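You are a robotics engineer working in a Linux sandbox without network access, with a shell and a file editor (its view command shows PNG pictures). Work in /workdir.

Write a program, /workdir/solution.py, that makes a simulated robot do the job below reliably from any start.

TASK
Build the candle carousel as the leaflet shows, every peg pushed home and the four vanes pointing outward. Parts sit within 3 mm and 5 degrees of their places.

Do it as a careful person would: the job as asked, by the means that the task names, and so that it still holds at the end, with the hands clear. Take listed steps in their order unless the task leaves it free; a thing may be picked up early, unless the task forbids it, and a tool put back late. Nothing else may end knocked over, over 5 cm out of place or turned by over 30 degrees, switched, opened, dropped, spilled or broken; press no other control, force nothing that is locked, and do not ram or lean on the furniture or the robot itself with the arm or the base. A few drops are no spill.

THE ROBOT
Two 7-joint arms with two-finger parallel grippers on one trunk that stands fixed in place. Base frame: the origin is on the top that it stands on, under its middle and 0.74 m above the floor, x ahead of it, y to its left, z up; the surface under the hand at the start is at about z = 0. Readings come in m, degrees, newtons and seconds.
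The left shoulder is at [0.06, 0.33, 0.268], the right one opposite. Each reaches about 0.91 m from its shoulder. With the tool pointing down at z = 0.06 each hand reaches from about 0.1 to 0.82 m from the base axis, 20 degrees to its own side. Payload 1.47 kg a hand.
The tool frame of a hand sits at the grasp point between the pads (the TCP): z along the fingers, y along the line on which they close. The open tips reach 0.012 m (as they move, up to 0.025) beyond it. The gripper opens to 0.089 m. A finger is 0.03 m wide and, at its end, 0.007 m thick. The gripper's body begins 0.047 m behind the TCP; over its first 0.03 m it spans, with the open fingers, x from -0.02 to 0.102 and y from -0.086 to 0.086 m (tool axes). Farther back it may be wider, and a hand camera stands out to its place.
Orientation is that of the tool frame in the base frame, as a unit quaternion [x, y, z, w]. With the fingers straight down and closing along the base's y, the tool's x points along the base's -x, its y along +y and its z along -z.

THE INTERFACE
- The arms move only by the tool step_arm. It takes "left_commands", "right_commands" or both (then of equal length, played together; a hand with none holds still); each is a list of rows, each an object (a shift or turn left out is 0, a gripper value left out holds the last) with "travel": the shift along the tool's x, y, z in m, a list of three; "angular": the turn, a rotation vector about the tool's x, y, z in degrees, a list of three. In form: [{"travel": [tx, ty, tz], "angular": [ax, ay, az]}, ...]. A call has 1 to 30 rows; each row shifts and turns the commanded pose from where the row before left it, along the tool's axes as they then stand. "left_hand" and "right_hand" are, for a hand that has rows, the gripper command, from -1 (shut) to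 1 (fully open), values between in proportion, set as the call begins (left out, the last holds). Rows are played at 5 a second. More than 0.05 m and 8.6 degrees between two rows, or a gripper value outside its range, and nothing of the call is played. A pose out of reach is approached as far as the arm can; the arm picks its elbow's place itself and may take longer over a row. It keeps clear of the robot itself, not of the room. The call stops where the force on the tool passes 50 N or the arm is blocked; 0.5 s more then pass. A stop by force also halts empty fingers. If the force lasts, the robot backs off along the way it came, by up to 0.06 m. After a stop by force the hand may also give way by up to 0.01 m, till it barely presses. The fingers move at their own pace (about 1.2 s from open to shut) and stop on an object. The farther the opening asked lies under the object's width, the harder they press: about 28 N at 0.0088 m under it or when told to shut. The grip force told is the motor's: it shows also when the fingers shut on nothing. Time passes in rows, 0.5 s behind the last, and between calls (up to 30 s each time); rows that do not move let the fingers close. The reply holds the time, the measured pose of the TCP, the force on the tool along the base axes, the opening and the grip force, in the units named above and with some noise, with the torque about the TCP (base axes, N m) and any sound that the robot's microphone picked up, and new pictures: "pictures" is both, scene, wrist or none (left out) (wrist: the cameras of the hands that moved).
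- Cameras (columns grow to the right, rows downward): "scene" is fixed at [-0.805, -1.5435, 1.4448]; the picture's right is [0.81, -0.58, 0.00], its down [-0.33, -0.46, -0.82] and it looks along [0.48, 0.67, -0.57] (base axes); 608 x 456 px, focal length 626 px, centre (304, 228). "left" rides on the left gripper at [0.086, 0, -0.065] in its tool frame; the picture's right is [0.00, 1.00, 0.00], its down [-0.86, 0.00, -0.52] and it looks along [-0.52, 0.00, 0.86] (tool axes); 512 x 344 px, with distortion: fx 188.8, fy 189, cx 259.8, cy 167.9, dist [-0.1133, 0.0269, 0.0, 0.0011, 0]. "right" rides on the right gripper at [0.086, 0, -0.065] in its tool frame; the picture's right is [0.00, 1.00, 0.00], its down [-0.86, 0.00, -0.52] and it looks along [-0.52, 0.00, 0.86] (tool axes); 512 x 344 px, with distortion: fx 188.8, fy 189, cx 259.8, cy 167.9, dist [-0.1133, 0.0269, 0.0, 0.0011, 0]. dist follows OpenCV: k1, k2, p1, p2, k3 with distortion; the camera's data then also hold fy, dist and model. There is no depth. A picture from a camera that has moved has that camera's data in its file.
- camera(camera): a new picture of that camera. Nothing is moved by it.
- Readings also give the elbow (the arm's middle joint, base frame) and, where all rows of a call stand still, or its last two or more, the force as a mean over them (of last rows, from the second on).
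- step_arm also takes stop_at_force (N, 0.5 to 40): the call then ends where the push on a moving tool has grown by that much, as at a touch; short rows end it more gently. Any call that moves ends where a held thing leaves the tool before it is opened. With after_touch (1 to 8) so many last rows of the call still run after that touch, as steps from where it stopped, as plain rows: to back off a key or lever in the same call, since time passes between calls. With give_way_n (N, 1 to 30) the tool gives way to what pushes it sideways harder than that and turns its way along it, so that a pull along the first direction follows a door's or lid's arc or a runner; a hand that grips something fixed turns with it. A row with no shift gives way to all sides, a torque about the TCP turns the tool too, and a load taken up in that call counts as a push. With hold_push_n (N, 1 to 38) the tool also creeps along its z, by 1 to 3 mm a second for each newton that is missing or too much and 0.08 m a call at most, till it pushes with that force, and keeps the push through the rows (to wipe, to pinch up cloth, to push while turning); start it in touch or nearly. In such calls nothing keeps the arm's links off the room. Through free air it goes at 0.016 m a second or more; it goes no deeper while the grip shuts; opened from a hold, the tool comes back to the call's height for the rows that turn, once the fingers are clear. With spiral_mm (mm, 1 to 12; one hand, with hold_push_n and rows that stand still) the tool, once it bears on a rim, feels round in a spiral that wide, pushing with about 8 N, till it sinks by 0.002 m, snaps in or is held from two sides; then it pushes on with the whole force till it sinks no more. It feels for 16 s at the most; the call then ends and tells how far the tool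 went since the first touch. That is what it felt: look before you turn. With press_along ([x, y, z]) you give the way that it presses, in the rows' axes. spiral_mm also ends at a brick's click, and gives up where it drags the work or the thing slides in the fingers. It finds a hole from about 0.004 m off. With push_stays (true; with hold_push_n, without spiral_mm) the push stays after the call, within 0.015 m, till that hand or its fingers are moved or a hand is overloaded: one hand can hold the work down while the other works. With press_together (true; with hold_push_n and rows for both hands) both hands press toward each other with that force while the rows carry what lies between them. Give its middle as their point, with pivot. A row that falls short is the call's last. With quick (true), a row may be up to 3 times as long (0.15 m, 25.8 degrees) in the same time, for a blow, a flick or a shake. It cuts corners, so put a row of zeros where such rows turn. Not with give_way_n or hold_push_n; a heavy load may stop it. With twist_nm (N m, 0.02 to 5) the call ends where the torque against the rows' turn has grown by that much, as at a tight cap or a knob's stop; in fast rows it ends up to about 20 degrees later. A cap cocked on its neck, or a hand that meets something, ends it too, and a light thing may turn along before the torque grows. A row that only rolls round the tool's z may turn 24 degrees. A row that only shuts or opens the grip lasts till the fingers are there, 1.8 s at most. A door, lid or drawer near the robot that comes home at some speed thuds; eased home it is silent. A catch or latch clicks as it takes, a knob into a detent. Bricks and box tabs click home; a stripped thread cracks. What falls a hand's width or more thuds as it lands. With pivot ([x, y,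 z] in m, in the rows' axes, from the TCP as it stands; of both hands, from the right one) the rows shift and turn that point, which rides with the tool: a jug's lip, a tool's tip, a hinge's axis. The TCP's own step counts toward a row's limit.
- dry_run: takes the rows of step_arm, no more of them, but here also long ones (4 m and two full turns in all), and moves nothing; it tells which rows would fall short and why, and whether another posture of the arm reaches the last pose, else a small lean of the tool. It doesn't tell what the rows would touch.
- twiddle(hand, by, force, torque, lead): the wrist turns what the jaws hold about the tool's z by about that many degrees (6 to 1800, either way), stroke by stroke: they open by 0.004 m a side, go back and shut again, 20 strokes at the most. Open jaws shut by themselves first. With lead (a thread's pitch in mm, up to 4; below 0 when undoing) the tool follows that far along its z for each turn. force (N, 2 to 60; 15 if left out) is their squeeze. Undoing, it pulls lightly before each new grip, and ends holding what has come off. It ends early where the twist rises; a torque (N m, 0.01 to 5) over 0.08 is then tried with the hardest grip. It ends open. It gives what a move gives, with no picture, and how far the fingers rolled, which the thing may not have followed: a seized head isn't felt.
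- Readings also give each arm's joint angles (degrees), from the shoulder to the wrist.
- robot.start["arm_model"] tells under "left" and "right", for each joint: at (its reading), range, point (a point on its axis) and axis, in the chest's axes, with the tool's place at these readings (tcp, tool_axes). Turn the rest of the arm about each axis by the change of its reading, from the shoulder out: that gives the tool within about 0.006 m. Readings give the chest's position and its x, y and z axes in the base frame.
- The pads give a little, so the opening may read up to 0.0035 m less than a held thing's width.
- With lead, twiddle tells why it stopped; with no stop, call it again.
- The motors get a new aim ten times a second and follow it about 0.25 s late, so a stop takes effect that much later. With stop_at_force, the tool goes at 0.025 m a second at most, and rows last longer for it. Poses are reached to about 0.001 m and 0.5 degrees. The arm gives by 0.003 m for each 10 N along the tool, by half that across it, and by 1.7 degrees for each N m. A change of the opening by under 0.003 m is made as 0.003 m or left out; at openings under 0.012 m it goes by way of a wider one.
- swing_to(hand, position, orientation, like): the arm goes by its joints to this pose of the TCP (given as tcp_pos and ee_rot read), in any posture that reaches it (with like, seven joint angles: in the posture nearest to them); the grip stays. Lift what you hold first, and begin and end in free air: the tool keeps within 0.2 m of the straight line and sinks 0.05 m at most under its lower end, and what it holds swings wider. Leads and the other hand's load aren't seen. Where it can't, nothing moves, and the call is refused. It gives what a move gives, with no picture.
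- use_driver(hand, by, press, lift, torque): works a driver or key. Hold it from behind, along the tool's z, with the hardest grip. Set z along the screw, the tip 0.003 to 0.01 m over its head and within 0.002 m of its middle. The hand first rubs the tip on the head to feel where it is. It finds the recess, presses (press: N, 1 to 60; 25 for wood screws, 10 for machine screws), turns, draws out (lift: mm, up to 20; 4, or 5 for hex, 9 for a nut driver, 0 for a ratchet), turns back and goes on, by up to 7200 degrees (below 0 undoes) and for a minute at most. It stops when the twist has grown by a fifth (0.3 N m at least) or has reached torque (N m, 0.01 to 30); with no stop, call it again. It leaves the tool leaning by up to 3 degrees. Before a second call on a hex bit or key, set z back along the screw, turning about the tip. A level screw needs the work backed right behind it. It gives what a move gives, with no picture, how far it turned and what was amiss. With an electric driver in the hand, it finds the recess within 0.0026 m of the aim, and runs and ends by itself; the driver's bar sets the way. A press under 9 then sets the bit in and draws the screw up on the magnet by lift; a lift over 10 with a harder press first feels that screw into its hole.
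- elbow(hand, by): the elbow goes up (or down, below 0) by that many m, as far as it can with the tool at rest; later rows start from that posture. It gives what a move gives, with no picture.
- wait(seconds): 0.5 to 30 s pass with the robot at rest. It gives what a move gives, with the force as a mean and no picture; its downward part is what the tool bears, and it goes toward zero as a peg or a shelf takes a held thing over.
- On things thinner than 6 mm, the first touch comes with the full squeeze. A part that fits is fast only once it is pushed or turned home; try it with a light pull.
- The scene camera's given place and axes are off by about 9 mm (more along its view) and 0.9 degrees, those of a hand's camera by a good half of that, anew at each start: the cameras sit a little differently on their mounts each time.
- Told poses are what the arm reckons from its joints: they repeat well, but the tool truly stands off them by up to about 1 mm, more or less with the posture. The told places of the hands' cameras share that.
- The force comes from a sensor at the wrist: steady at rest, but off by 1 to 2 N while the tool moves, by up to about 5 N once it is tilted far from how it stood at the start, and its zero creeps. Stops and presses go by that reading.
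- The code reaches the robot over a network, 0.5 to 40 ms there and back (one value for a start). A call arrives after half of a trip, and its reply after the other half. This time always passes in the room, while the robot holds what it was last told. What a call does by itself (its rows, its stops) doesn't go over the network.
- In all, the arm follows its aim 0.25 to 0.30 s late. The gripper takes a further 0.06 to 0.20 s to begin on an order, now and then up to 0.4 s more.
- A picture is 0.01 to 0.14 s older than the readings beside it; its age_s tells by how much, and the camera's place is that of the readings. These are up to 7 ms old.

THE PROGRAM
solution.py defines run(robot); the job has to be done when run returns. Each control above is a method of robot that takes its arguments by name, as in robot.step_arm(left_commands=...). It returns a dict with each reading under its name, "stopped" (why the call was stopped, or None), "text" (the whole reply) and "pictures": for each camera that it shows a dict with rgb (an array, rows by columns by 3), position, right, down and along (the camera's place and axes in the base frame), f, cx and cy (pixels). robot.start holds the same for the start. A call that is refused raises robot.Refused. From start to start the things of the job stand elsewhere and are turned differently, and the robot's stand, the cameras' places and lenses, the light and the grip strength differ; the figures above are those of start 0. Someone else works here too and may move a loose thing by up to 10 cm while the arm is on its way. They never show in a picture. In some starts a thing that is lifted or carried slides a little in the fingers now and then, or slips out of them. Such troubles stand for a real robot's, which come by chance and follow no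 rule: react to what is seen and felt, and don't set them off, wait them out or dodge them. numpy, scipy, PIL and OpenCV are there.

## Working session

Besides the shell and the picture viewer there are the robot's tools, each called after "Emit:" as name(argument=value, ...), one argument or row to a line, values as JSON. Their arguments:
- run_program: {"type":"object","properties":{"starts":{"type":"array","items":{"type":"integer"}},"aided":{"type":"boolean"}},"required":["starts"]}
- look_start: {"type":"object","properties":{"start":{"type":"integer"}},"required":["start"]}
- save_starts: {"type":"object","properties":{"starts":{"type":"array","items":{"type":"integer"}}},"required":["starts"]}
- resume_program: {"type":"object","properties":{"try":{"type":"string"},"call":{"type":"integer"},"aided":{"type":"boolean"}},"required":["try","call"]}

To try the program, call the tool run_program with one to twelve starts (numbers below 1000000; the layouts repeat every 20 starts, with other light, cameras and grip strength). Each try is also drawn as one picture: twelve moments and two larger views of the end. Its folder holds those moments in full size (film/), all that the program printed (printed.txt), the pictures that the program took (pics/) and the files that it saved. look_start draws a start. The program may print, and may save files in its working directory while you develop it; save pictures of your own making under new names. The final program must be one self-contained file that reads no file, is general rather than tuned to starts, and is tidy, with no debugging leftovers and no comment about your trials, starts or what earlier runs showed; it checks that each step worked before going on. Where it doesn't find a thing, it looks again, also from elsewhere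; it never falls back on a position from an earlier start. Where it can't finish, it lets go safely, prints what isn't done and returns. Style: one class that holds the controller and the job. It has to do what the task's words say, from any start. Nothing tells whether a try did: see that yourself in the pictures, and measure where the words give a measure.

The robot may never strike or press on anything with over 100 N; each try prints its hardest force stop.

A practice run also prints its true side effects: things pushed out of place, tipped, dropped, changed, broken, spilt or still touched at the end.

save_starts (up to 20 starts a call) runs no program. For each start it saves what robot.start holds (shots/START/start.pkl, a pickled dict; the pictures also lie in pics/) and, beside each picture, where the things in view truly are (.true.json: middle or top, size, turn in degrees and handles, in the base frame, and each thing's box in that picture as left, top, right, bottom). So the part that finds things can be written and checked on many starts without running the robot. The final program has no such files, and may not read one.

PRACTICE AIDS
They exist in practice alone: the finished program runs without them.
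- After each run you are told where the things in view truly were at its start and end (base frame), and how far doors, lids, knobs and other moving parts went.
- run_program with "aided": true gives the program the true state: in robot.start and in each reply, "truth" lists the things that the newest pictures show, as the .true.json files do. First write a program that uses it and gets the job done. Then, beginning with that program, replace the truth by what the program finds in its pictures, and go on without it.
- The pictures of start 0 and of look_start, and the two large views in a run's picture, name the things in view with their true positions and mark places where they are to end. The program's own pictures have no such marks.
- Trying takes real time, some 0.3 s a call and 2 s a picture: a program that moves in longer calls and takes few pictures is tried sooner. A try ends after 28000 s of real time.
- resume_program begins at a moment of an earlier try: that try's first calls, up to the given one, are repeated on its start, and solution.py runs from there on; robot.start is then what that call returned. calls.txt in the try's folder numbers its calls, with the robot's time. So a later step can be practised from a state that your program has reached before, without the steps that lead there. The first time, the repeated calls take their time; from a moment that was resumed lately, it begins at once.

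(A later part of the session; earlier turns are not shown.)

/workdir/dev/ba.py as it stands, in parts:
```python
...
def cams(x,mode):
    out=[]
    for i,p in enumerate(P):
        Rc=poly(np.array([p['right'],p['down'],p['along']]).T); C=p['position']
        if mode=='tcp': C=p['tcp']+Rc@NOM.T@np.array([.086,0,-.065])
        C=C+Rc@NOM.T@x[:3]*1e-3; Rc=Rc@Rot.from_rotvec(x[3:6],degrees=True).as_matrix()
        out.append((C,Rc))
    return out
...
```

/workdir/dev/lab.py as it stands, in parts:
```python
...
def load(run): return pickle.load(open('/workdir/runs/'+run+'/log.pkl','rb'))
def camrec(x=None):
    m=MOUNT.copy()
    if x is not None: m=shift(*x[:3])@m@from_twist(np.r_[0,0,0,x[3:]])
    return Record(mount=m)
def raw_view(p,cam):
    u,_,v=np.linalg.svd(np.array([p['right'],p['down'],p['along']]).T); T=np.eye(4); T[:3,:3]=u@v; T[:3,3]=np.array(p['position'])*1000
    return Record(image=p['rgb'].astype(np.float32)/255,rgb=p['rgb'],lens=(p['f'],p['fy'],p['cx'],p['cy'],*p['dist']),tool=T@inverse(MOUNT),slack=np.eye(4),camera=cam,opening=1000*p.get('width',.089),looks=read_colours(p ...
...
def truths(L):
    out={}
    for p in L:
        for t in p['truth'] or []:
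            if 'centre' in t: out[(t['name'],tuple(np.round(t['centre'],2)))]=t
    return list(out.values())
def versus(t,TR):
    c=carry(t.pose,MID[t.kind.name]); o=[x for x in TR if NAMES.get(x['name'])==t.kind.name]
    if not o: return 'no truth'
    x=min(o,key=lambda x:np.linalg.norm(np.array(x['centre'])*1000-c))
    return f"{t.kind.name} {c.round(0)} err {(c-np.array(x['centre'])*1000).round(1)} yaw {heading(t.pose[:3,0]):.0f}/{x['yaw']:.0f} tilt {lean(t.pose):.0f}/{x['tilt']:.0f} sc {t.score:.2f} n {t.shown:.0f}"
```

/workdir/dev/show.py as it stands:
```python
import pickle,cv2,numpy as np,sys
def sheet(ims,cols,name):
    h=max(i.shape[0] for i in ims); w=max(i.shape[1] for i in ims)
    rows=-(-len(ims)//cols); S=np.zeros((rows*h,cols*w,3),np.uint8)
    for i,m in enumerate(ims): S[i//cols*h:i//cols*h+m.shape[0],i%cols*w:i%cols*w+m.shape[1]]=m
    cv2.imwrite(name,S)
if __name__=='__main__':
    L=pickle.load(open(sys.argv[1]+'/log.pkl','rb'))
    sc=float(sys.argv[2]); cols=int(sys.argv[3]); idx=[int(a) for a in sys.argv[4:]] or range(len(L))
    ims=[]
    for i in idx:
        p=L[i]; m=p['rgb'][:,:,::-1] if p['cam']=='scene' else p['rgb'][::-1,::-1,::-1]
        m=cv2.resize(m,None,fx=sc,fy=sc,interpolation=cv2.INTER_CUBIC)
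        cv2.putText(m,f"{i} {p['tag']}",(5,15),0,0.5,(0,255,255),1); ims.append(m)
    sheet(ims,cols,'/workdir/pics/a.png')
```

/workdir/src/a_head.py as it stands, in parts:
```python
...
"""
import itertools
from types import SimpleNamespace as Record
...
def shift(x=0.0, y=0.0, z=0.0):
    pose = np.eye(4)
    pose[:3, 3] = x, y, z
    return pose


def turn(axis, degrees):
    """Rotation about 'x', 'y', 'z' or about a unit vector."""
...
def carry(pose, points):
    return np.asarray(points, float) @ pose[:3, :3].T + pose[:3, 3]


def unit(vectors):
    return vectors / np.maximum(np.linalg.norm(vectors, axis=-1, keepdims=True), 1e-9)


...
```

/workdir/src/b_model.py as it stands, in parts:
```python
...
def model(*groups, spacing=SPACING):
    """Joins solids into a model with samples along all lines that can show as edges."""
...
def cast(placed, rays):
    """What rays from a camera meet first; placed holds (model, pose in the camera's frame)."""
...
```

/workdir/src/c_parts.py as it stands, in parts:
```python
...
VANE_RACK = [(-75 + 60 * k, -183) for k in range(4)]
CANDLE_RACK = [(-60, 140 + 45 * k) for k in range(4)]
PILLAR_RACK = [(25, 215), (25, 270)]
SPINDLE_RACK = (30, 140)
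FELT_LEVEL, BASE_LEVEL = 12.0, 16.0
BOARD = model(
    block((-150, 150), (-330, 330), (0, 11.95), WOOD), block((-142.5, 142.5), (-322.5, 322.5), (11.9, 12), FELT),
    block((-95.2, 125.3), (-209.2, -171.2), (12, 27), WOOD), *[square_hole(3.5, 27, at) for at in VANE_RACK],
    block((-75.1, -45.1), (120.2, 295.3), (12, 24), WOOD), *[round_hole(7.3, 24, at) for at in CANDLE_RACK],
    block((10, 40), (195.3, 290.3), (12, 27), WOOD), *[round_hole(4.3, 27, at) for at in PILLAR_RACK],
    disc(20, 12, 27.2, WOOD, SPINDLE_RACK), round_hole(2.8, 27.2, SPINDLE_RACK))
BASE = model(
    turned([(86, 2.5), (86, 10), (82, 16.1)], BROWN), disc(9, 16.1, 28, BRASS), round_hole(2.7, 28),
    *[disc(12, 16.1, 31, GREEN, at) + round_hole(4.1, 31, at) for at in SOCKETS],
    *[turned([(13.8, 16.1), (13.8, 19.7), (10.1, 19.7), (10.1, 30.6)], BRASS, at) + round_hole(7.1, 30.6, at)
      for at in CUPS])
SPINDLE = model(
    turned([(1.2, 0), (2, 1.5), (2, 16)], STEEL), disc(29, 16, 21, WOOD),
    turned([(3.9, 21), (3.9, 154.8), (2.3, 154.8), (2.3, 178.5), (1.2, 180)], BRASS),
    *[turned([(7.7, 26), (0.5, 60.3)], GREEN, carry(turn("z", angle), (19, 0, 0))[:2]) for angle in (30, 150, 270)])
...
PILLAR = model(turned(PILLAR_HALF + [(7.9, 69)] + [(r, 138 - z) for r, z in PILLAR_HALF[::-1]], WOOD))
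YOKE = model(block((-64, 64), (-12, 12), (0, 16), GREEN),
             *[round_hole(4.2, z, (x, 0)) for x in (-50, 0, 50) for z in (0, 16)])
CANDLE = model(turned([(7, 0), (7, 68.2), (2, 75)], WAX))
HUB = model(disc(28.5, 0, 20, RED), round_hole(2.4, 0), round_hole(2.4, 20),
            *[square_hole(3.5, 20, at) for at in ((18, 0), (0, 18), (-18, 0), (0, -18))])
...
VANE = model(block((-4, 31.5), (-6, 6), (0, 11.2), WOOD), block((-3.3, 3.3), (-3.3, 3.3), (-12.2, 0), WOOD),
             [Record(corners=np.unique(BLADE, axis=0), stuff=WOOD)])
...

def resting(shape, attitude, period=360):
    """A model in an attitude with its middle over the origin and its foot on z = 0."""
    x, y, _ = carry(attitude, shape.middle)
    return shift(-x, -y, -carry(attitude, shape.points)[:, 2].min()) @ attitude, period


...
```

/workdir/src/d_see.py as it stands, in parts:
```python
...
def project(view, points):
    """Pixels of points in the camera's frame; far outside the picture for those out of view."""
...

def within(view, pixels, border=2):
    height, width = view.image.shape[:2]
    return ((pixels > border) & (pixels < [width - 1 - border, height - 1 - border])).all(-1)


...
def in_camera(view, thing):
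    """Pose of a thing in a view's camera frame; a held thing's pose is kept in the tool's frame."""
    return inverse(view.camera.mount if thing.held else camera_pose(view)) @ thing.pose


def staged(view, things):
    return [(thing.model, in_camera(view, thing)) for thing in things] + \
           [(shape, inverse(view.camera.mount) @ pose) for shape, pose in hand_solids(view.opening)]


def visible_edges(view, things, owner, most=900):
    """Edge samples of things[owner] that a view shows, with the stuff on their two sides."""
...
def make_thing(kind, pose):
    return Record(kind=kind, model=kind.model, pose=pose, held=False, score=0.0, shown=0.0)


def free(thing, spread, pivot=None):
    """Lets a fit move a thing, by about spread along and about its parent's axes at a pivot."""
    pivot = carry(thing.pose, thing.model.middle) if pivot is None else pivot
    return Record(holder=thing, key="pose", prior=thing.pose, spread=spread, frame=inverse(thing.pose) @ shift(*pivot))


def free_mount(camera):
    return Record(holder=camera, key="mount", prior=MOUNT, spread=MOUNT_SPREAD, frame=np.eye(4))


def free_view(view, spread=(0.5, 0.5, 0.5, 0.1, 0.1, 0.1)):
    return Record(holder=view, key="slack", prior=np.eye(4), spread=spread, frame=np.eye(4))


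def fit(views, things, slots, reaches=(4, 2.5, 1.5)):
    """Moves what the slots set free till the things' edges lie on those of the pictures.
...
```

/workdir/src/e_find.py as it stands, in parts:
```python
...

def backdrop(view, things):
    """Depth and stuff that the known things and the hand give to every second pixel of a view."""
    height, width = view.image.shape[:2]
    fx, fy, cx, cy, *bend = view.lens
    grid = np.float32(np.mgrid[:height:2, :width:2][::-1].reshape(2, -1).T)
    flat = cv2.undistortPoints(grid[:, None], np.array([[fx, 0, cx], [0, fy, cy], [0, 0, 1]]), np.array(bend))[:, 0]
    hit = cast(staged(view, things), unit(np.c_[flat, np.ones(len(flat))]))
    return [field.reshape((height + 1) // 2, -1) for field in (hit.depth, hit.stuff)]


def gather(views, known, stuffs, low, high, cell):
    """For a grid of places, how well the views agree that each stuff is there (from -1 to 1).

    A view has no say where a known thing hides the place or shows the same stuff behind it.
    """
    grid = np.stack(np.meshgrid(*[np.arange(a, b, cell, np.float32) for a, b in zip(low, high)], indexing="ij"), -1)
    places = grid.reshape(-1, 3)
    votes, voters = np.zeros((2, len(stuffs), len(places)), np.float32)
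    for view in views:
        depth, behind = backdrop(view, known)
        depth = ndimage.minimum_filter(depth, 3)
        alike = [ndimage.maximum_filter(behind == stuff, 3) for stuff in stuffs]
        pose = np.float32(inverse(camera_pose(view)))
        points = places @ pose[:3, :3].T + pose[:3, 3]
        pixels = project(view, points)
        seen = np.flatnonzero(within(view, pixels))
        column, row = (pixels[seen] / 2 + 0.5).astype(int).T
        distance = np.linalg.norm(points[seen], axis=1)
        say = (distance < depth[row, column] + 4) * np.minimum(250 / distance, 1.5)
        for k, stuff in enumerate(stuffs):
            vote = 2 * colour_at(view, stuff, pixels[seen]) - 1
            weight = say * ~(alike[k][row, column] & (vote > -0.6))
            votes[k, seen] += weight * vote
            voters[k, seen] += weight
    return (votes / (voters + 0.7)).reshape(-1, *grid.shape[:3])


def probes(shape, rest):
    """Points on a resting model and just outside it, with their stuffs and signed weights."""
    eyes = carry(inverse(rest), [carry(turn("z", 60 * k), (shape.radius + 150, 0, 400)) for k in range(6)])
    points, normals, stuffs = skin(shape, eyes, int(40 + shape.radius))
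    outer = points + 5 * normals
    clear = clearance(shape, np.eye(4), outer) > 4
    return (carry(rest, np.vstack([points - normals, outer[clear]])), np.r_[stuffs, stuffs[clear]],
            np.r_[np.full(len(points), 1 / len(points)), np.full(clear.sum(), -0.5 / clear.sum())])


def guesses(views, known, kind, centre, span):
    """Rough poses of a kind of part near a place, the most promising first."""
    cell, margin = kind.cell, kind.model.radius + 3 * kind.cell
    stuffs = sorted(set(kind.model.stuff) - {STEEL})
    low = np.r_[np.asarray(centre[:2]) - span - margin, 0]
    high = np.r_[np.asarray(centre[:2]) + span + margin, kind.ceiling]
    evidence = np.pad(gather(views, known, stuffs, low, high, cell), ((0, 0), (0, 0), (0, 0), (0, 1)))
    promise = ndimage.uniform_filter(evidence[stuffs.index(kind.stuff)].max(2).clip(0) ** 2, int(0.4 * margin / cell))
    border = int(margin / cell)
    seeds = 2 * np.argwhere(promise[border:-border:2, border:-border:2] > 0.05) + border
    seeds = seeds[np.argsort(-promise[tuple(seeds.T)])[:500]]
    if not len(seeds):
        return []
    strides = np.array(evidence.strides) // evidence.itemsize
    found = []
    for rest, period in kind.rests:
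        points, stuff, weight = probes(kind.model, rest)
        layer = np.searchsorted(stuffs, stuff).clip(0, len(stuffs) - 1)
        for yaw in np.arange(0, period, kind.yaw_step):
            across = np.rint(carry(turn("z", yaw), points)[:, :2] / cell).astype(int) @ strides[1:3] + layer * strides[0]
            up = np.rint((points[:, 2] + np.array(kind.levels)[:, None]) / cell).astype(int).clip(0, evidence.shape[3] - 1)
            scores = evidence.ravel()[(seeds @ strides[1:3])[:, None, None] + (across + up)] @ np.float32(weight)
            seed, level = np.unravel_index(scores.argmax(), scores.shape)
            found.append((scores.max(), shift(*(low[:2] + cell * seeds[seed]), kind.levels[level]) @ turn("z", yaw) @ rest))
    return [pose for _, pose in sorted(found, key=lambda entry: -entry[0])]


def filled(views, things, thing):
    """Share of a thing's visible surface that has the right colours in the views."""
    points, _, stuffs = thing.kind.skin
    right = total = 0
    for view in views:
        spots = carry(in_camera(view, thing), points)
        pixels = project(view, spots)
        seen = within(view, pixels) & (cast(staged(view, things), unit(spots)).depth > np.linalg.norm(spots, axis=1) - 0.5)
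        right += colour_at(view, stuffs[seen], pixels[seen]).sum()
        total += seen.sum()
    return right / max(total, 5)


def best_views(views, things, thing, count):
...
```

```bash
cd /workdir && python3 - <<'EOF'
s=open('src/e_find.py').read()
i=s.index('def backdrop'); j=s.index('def gather')
s=s[:i]+s[j:]
s=s.replace('''        depth, behind = backdrop(view, known)
        depth = ndimage.minimum_filter(depth, 3)
        alike = [ndimage.maximum_filter(behind == stuff, 3) for stuff in stuffs]
''','''        rays = pixel_rays(view.lens, view.image.shape[:2])[::2, ::2]
        hit = cast(staged(view, known), rays.reshape(-1, 3))
        depth = ndimage.minimum_filter(hit.depth.reshape(rays.shape[:2]), 3)
        alike = [ndimage.maximum_filter(hit.stuff.reshape(rays.shape[:2]) == stuff, 3) for stuff in stuffs]
''')
i=s.index('def guesses')
s=s[:i]+'''def guesses(views, known, kind, centre, span):
    """Rough poses of a kind of part near a place: the best for each attitude and for each spot."""
    cell, margin = kind.cell, kind.model.radius + 3 * kind.cell
    stuffs = sorted(set(kind.model.stuff) - {STEEL})
    low = np.r_[np.asarray(centre[:2]) - span - margin, 0]
    high = np.r_[np.asarray(centre[:2]) + span + margin, kind.ceiling]
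    evidence = np.pad(gather(views, known, stuffs, low, high, cell), ((0, 0), (0, 0), (0, 0), (0, 1)))
    promise = ndimage.uniform_filter(evidence[stuffs.index(kind.stuff)].max(2).clip(0) ** 2, int(0.4 * margin / cell))
    border = int(margin / cell)
    seeds = 2 * np.argwhere(promise[border:-border:2, border:-border:2] > 0.04) + border
    seeds = seeds[np.argsort(-promise[tuple(seeds.T)])[:600]]
    if not len(seeds):
        return []
    strides = np.array(evidence.strides) // evidence.itemsize
    yaws, levels = np.arange(0, 360, kind.yaw_step), np.array(kind.levels)
    scores = np.zeros((len(kind.rests), len(yaws), len(seeds), len(levels)))
    for rest, table in zip(kind.rests, scores):
        points, stuff, weight = probes(kind, rest)
        layer = np.searchsorted(stuffs, stuff).clip(0, len(stuffs) - 1) * strides[0]
        up = np.rint((points[:, 2] + levels[:, None]) / cell).astype(int).clip(0, evidence.shape[3] - 1)
        for k, yaw in enumerate(yaws):
            across = np.rint(carry(turn("z", yaw), points)[:, :2] / cell).astype(int) @ strides[1:3]
            table[k] = evidence.ravel()[(seeds @ strides[1:3])[:, None, None] + (layer + across + up)] @ weight
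    poses, least = [], max(0.6 * scores.max(), 0.05)
    while scores.max() > least and len(poses) < 12:
        rest, yaw, seed, level = np.unravel_index(scores.argmax(), scores.shape)
        poses.append(shift(*(low[:2] + cell * seeds[seed]), levels[level]) @ turn("z", yaws[yaw]) @ kind.rests[rest])
        spot = np.linalg.norm(seeds - seeds[seed], axis=1) * cell < 0.5 * margin
        scores[rest][:, spot] = 0
        scores[:, :, spot] *= 0.93
    return poses


def weigh(views, known, thing):
    """Gives a fitted thing its merit: the edges and pixels that it explains, less those it contradicts."""
    gain = right = total = 0
    for view in views:
        pixels = project(view, carry(in_camera(view, thing), thing.model.points))
        pixels = pixels[within(view, pixels)].astype(int)
        if len(pixels):
            (left, top), (last, bottom) = pixels.min(0), pixels.max(0)
            step = 1 + int(np.sqrt((last - left) * (bottom - top)) / 110)
            window = np.s_[top:bottom + 2:step, left:last + 2:step]
            rays = pixel_rays(view.lens, view.image.shape[:2])[window].reshape(-1, 3)
            own = cast([(thing.model, in_camera(view, thing))], rays)
            covered = np.flatnonzero(own.owner == 0)
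            behind = cast(staged(view, known), rays[covered])
            shows = own.depth[covered] < behind.depth
            stuff = own.stuff[covered][shows]
            match = view.looks[(slice(None), *window)].reshape(HAND + 1, -1)[stuff, covered[shows]] / 255
            gain += ((2 * match - 1) * (behind.stuff[shows] != stuff)).sum() * step ** 2
            right, total = right + match.sum(), total + len(match)
    thing.colour = right / max(total, 20)
    thing.merit = (2 * thing.score - 1) * thing.shown + gain / 4


def best_views(views, known, thing, count):
    """The views that show most of a thing."""
    shown = [visible_edges(view, [thing] + known, 0).weight.sum() for view in views]
    return [views[k] for k in np.argsort(shown)[::-1][:count] if shown[k] > 5]


def try_pose(views, known, kind, pose, reaches=(6, 4, 2.5, 1.5), spread=None):
    thing = make_thing(kind, pose)
    fit(views, known + [thing], [free(thing, kind.spread if spread is None else spread)], reaches)
    weigh(views, known, thing)
    return thing


def likeliest(things):
    return max(things, key=lambda thing: thing.merit, default=None)


def among_twins(views, known, thing):
    """The best of a fitted thing and the poses in which it would look much the same."""
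    return likeliest([try_pose(views, known, thing.kind, thing.pose @ twin, (4, 2.5, 1.5))
                      for twin in [np.eye(4)] + thing.kind.twins])


def search(views, known, kind, centre, span):
    """The best match for one more part of a kind near a place, or None."""
    tried = []
    for pose in guesses(views, known, kind, centre, span):
        tried.append(try_pose(best_views(views, known, make_thing(kind, pose), 3), known, kind, pose))
    best = likeliest(tried)
    return best and among_twins(best_views(views, known, best, 4), known, best)
'''
s=s.replace('''def probes(shape, rest):
    """Points on a resting model and just outside it, with their stuffs and signed weights."""
''','''def probes(kind, rest):
    """Points on a resting part and just outside it, with their stuffs and signed weights."""
    shape = kind.model
''').replace("np.r_[np.full(len(points), 1 / len(points)), np.full(clear.sum(), -0.5 / clear.sum())])","np.float32([1 / len(points)] * len(points) + [-0.5 / clear.sum()] * clear.sum()))")
open('src/e_find.py','w').write(s)
s=open('src/d_see.py').read()
s=s.replace('''def within(''','''@functools.lru_cache
def pixel_rays(lens, size):
    fx, fy, cx, cy, *bend = lens
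    grid = np.float32(np.mgrid[:size[0], :size[1]][::-1].reshape(2, -1).T)
    flat = cv2.undistortPoints(grid[:, None], np.array([[fx, 0, cx], [0, fy, cy], [0, 0, 1]]), np.array(bend))[:, 0]
    return unit(np.c_[flat, np.ones(len(flat))]).reshape(*size, 3)


def within(''')
open('src/d_see.py','w').write(s)
s=open('src/a_head.py').read().replace("import itertools","import functools\nimport itertools"); open('src/a_head.py','w').write(s)
s=open('src/c_parts.py').read()
i=s.index('def resting')
s=s[:i]+'''def about(shape, pose):
    """A pose turned about a model's middle."""
    return shift(*shape.middle) @ pose @ shift(*-shape.middle)


def resting(shape, attitude):
    """A model in an attitude with its middle over the origin and its foot on z = 0."""
    x, y, _ = carry(attitude, shape.middle)
    return shift(-x, -y, -carry(attitude, shape.points)[:, 2].min()) @ attitude


def make_kind(name, shape, stuff, attitudes, twins, cell=3, yaw_step=15, levels=(0, 6, 12, 20, 28), spread=(8, 8, 5, 10, 10, 15)):
    rests = [resting(shape, attitude) for attitude in attitudes]
    ceiling = min(max(carry(rest, shape.points)[:, 2].max() for rest in rests) + levels[-1] + 2 * cell, 150)
    return Record(name=name, model=shape, stuff=stuff, rests=rests, twins=[about(shape, twin) for twin in twins],
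                  cell=cell, yaw_step=yaw_step, levels=levels, spread=spread, ceiling=ceiling)


def turns(axis, *angles):
    return [turn(axis, angle) for angle in angles]


FLAT = (20, 20, 0.3, 0.1, 0.1, 10)
KINDS = {kind.name: kind for kind in (
    make_kind("board", BOARD, FELT, turns("y", 0), [], 6, 3, (0,), (20, 20, 0.01, 0.01, 0.01, 5)),
    make_kind("base", BASE, BROWN, turns("y", 0), turns("z", -8, 8), 4, 5, (14.5,), (20, 20, 1, 0.5, 0.5, 10)),
    make_kind("spindle", SPINDLE, GREEN, turns("y", 0, 99.6), turns("z", 30, 60, 90)),
    make_kind("pillar", PILLAR, WOOD, turns("y", 0, 78, 90), [], yaw_step=10),
    make_kind("yoke", YOKE, GREEN, turns("y", 0, 12, 90) + turns("x", 90), turns("x", 45, 90), yaw_step=10),
    make_kind("candle", CANDLE, WAX, turns("y", 0, 75, 90, 105), turns("x", 180)),
    make_kind("hub", HUB, RED, turns("y", 0, 90), turns("z", 15, 30, 45, 60, 75) + turns("x", 180)),
    make_kind("vane", VANE, WOOD, [pitch @ roll for pitch in turns("y", -12, 0, 12) for roll in turns("x", *range(0, 360, 30))],
              turns("x", *range(30, 360, 30)), spread=(8, 8, 5, 20, 20, 15)))}
RACKS = {"vane": [shift(x, y, 26) @ turn("z", -90) @ turn("y", 3) for x, y in VANE_RACK],
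         "candle": [shift(*at, FELT_LEVEL) for at in CANDLE_RACK],
         "pillar": [shift(*at, FELT_LEVEL + 1) for at in PILLAR_RACK],
         "spindle": [shift(*SPINDLE_RACK, FELT_LEVEL)]}
'''
open('src/c_parts.py','w').write(s)
EOF
cd dev && cat > s1.py <<'EOF'
from lab import *
MO=pickle.load(open('mounts.pkl','rb'))
for r in list(MO)[int(sys.argv[1]):int(sys.argv[2])]:
    L=load(r); TR=truths(L); cams={'left':camrec(),'right':camrec()}; V=[raw_view(p,cams[p['cam']]) for p in L[:8]]; print('==',r)
    t0=time.time()
    board=make_thing(KINDS['board'],guesses(V,[],KINDS['board'],(320,0),np.array([120,120]))[0]); T=[board]
    fit(V,T,[free(board,board.kind.spread)]+[free_mount(c) for c in cams.values()],(14,10,7,5,3,2))
    def look(n,c=board.pose[:3,3]-[50,0,0],s=np.array([220,400])):
        t0=time.time(); t=search(V,T,KINDS[n],c,s)
        if t is None: print(n,None); return
        T.append(t); print(versus(t,TR),'m %.0f c %.2f t %.1f'%(t.merit,t.colour,time.time()-t0),flush=True); return t
    base=look('base')
    fit(V,T,[free(board,board.kind.spread),free(base,FLAT)]+[free_mount(c) for c in cams.values()]+[free_view(v) for v in V],(3,2,1.5))
    need=dict(hub=1,yoke=1,candle=4,pillar=2,spindle=1,vane=4)
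    for n in need:
        o=[]
        for p in RACKS.get(n,[]):
            t=make_thing(KINDS[n],board.pose@p); t=try_pose(best_views(V,T,t,4),T,KINDS[n],t.pose,(3,2,1.5),(1,1,1,2,2,3)); ok=t.score>.55 and t.colour>.55
            o.append('%s%.2f/%.2f'%('' if ok else 'NO',t.score,t.colour))
            if ok: T.append(t); need[n]-=1
        if o: print('rack',n,*o)
        for _ in range(need[n]): look(n)
    pickle.dump((T,cams),open(f'/tmp/T{r}.pkl','wb'))
EOF
(timeout 550 python3 s1.py 0 5 > /tmp/o1 2>&1 & timeout 550 python3 s1.py 5 10 > /tmp/o2 2>&1; wait; cat /tmp/o1 /tmp/o2 | grep -v '^base')
```

```text
== 012_start100
hub [ 389. -141.   24.] err [-0.9 -0.8  2. ] yaw -84/-90 tilt 179/0 sc 0.68 n 266 m 947 c 0.91 t 3.1
yoke [394. 165.  20.] err [-0.8 -0.2  0.1] yaw 90/-90 tilt 0/0 sc 0.58 n 331 m 1045 c 0.90 t 4.4
rack candle 0.82/0.81 0.78/0.81 0.73/0.82 0.72/0.79
rack pillar 0.63/0.96 0.59/0.94
rack spindle 0.56/0.57
rack vane NO0.07/0.20 0.87/0.90 0.89/0.93 0.92/0.91
vane [  53. -196.   12.] err [-1.6 -0.3  0.3] yaw 22/22 tilt 75/77 sc 0.71 n 240 m 531 c 0.92 t 3.9
== 012_start103
hub [ 338. -156.   23.] err [-0.5  0.4  1.4] yaw -99/91 tilt 179/0 sc 0.65 n 256 m 828 c 0.89 t 3.2
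yoke [399. 131.  21.] err [-0.9  0.6  0.7] yaw -92/-92 tilt 0/0 sc 0.71 n 470 m 1183 c 0.89 t 4.2
rack candle 0.84/0.81 0.79/0.81 0.76/0.82 0.72/0.81
rack pillar 0.70/0.95 0.70/0.94
rack spindle 0.55/0.58
rack vane NO0.06/0.22 0.88/0.90 0.90/0.93 0.91/0.92
vane [ 162. -240.   17.] err [-0.4 -0.2  1.8] yaw -40/-40 tilt 15/15 sc 0.81 n 297 m 726 c 0.88 t 4.5
== 012_start104
hub [440. -91.  23.] err [-0.3 -1.2  1.4] yaw -88/-90 tilt 179/0 sc 0.70 n 280 m 1090 c 0.92 t 3.0
yoke [461. 181.  20.] err [ 0.6 -0.8  0.3] yaw -105/75 tilt 3/0 sc 0.68 n 501 m 1110 c 0.86 t 4.3
rack candle 0.76/0.83 0.77/0.87 0.77/0.83 0.68/0.81
rack pillar NO0.52/0.94 0.56/0.97
pillar [ 324. -183.   44.] err [ -40.9 -422.9  -37.8] yaw 100/-90 tilt 83/0 sc 0.32 n 316 m 208 c 0.89 t 6.0
rack spindle NO0.55/0.54
spindle [370. 165. 102.] err [ 0.1 -0.3  0.4] yaw 30/-90 tilt 0/0 sc 0.73 n 632 m 539 c 0.72 t 6.0
rack vane NO0.04/0.18 0.89/0.82 0.92/0.93 NO0.04/0.18
vane [ 339. -122.   25.] err [ 0.1 -1.9  0.5] yaw -174/-174 tilt 74/77 sc 0.85 n 298 m 644 c 0.88 t 5.6
vane [ 160. -208.   17.] err [-1.6 -2.1  0.5] yaw 171/171 tilt 76/77 sc 0.64 n 285 m 312 c 0.77 t 4.6
== 012_start106
hub [ 390. -139.   24.] err [0.1 1.2 1.6] yaw -93/-90 tilt 178/0 sc 0.68 n 278 m 1089 c 0.90 t 2.8
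yoke [405. 128.  21.] err [0.6 0.9 0.6] yaw -89/91 tilt 1/0 sc 0.70 n 497 m 1177 c 0.89 t 4.3
rack candle 0.85/0.83 0.80/0.82 0.80/0.83 0.76/0.76
rack pillar 0.63/0.95 0.63/0.95
rack spindle 0.56/0.58
rack vane NO0.04/0.19 0.89/0.88 0.90/0.91 0.91/0.89
vane [ 127. -230.   14.] err [-0.8  0.5  1.3] yaw -131/-130 tilt 37/37 sc 0.77 n 310 m 683 c 0.90 t 4.4
== 012_start108
hub [441. -91.  23.] err [ 1.2 -1.1  1.1] yaw -91/-90 tilt 179/0 sc 0.73 n 293 m 1174 c 0.91 t 3.0
yoke [446. 214.  20.] err [ 1.1 -0.8  0.2] yaw -90/-90 tilt 1/0 sc 0.72 n 469 m 1042 c 0.84 t 4.3
rack candle 0.77/0.85 0.75/0.84 0.84/0.81 0.84/0.80
rack pillar 0.76/0.94 0.69/0.88
rack spindle NO0.09/0.30
spindle [338. 184. 102.] err [ 0.6 -0.8  0.4] yaw 132/12 tilt 0/0 sc 0.72 n 613 m 758 c 0.77 t 5.7
rack vane NO0.07/0.24 0.91/0.91 0.92/0.93 0.87/0.93
vane [ 228. -257.   19.] err [ 0.9 -2.4  1.2] yaw -171/-171 tilt 29/29 sc 0.83 n 358 m 747 c 0.86 t 4.9
== 012_start109
hub [441. -90.  23.] err [1.  0.3 1.3] yaw -94/-90 tilt 179/0 sc 0.68 n 298 m 1165 c 0.91 t 3.2
yoke [427. 199.  20.] err [1.1 0.7 0.4] yaw 107/-73 tilt 1/0 sc 0.65 n 476 m 1038 c 0.86 t 4.5
rack candle 0.79/0.86 0.84/0.86 0.85/0.84 0.82/0.84
rack pillar 0.68/0.94 0.70/0.95
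rack spindle NO0.06/0.28
spindle [432.   7. 103.] err [1.  0.3 0.8] yaw -130/110 tilt 0/0 sc 0.78 n 819 m 1081 c 0.72 t 5.3
rack vane NO0.03/0.18 0.92/0.91 0.93/0.94 0.89/0.93
vane [ 158. -198.    8.] err [ 1.3 -0.5  1.1] yaw -105/-105 tilt 32/33 sc 0.80 n 324 m 792 c 0.89 t 3.9
== 012_start112
hub [439. -90.  23.] err [-0.9 -0.   1.2] yaw -91/-90 tilt 179/0 sc 0.70 n 293 m 1165 c 0.91 t 3.0
yoke [464. 134.  21.] err [-0.5  0.3  0.5] yaw -86/94 tilt 1/0 sc 0.71 n 460 m 1483 c 0.89 t 4.3
rack candle 0.77/0.84 0.78/0.84 0.83/0.82 0.82/0.82
rack pillar 0.59/0.88 0.69/0.96
rack spindle NO0.08/0.35
spindle [355. 183. 103.] err [-0.8  0.4  0.5] yaw -176/-176 tilt 0/0 sc 0.74 n 578 m 665 c 0.77 t 5.6
rack vane NO0.03/0.18 NO0.04/0.17 0.92/0.93 0.87/0.94
vane [ 323. -116.   25.] err [-0.7 -1.   0.5] yaw 180/-180 tilt 75/77 sc 0.87 n 350 m 817 c 0.88 t 5.0
vane [ 177. -246.   19.] err [-2.8 -0.9  1.1] yaw 140/139 tilt 82/83 sc 0.60 n 290 m 244 c 0.73 t 4.3
== 012_start113
hub [453.  52.  23.] err [-0.2  0.4  1. ] yaw 94/9 tilt 179/0 sc 0.77 n 290 m 1247 c 0.92 t 3.0
yoke [446. 216.  20.] err [0.6 0.7 0.2] yaw 90/-90 tilt 2/0 sc 0.70 n 466 m 1016 c 0.85 t 4.4
rack candle 0.77/0.83 0.82/0.87 0.84/0.81 0.81/0.79
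rack pillar 0.57/0.80 0.68/0.96
rack spindle NO0.08/0.27
spindle [347. 170. 102.] err [0.  0.9 0.3] yaw -146/-26 tilt 0/0 sc 0.75 n 597 m 720 c 0.78 t 5.7
rack vane NO0.08/0.24 NO0.06/0.16 0.94/0.93 0.89/0.93
vane [ 269. -133.   26.] err [-0.3  1.2  1.5] yaw -161/-161 tilt 6/6 sc 0.85 n 304 m 804 c 0.91 t 5.0
vane [ 216. -230.   19.] err [-0.5  0.5  1.6] yaw -156/-156 tilt 27/26 sc 0.81 n 336 m 693 c 0.87 t 4.8
== 012_start114
hub [ 390. -140.   23.] err [-0.1 -0.1  1.3] yaw -81/-90 tilt 179/0 sc 0.69 n 277 m 1036 c 0.90 t 2.9
yoke [428. 100.  21.] err [-0.1 -0.1  0.7] yaw -87/93 tilt 2/0 sc 0.76 n 517 m 1366 c 0.88 t 4.1
rack candle 0.82/0.82 0.80/0.82 0.77/0.83 0.73/0.81
rack pillar 0.70/0.95 0.73/0.94
rack spindle 0.56/0.58
rack vane NO0.06/0.34 NO0.04/0.17 0.89/0.92 0.89/0.92
vane [ 262. -138.   24.] err [-0.6 -0.3 -0.3] yaw -12/-12 tilt 73/77 sc 0.88 n 368 m 932 c 0.88 t 5.3
vane [ 188. -234.   25.] err [-1.1 -1.3  1. ] yaw -19/-19 tilt 6/6 sc 0.76 n 281 m 517 c 0.86 t 4.3
== 012_start117
hub [408. -50.  24.] err [ 1.  -1.7  2.3] yaw 95/91 tilt 178/0 sc 0.69 n 278 m 1136 c 0.93 t 2.8
yoke [396. 163.  21.] err [ 1.5 -1.6  0.8] yaw 90/-90 tilt 1/0 sc 0.59 n 490 m 1132 c 0.90 t 3.8
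rack candle 0.78/0.85 0.75/0.82 0.72/0.79 0.78/0.80
rack pillar 0.62/0.96 0.68/0.94
rack spindle NO0.07/0.33
spindle [287. 120. 103.] err [ 1.  -1.5  1.3] yaw -110/-110 tilt 0/0 sc 0.73 n 647 m 768 c 0.78 t 5.5
rack vane NO0.06/0.21 0.82/0.87 0.83/0.92 NO0.06/0.22
vane [ 416. -233.   27.] err [ 0.9 -1.9  3.4] yaw 84/83 tilt 6/7 sc 0.65 n 238 m 429 c 0.90 t 5.1
vane [ 185. -286.   25.] err [-0.1 -2.8  1.4] yaw 119/121 tilt 75/77 sc 0.65 n 258 m 283 c 0.75 t 4.4
```

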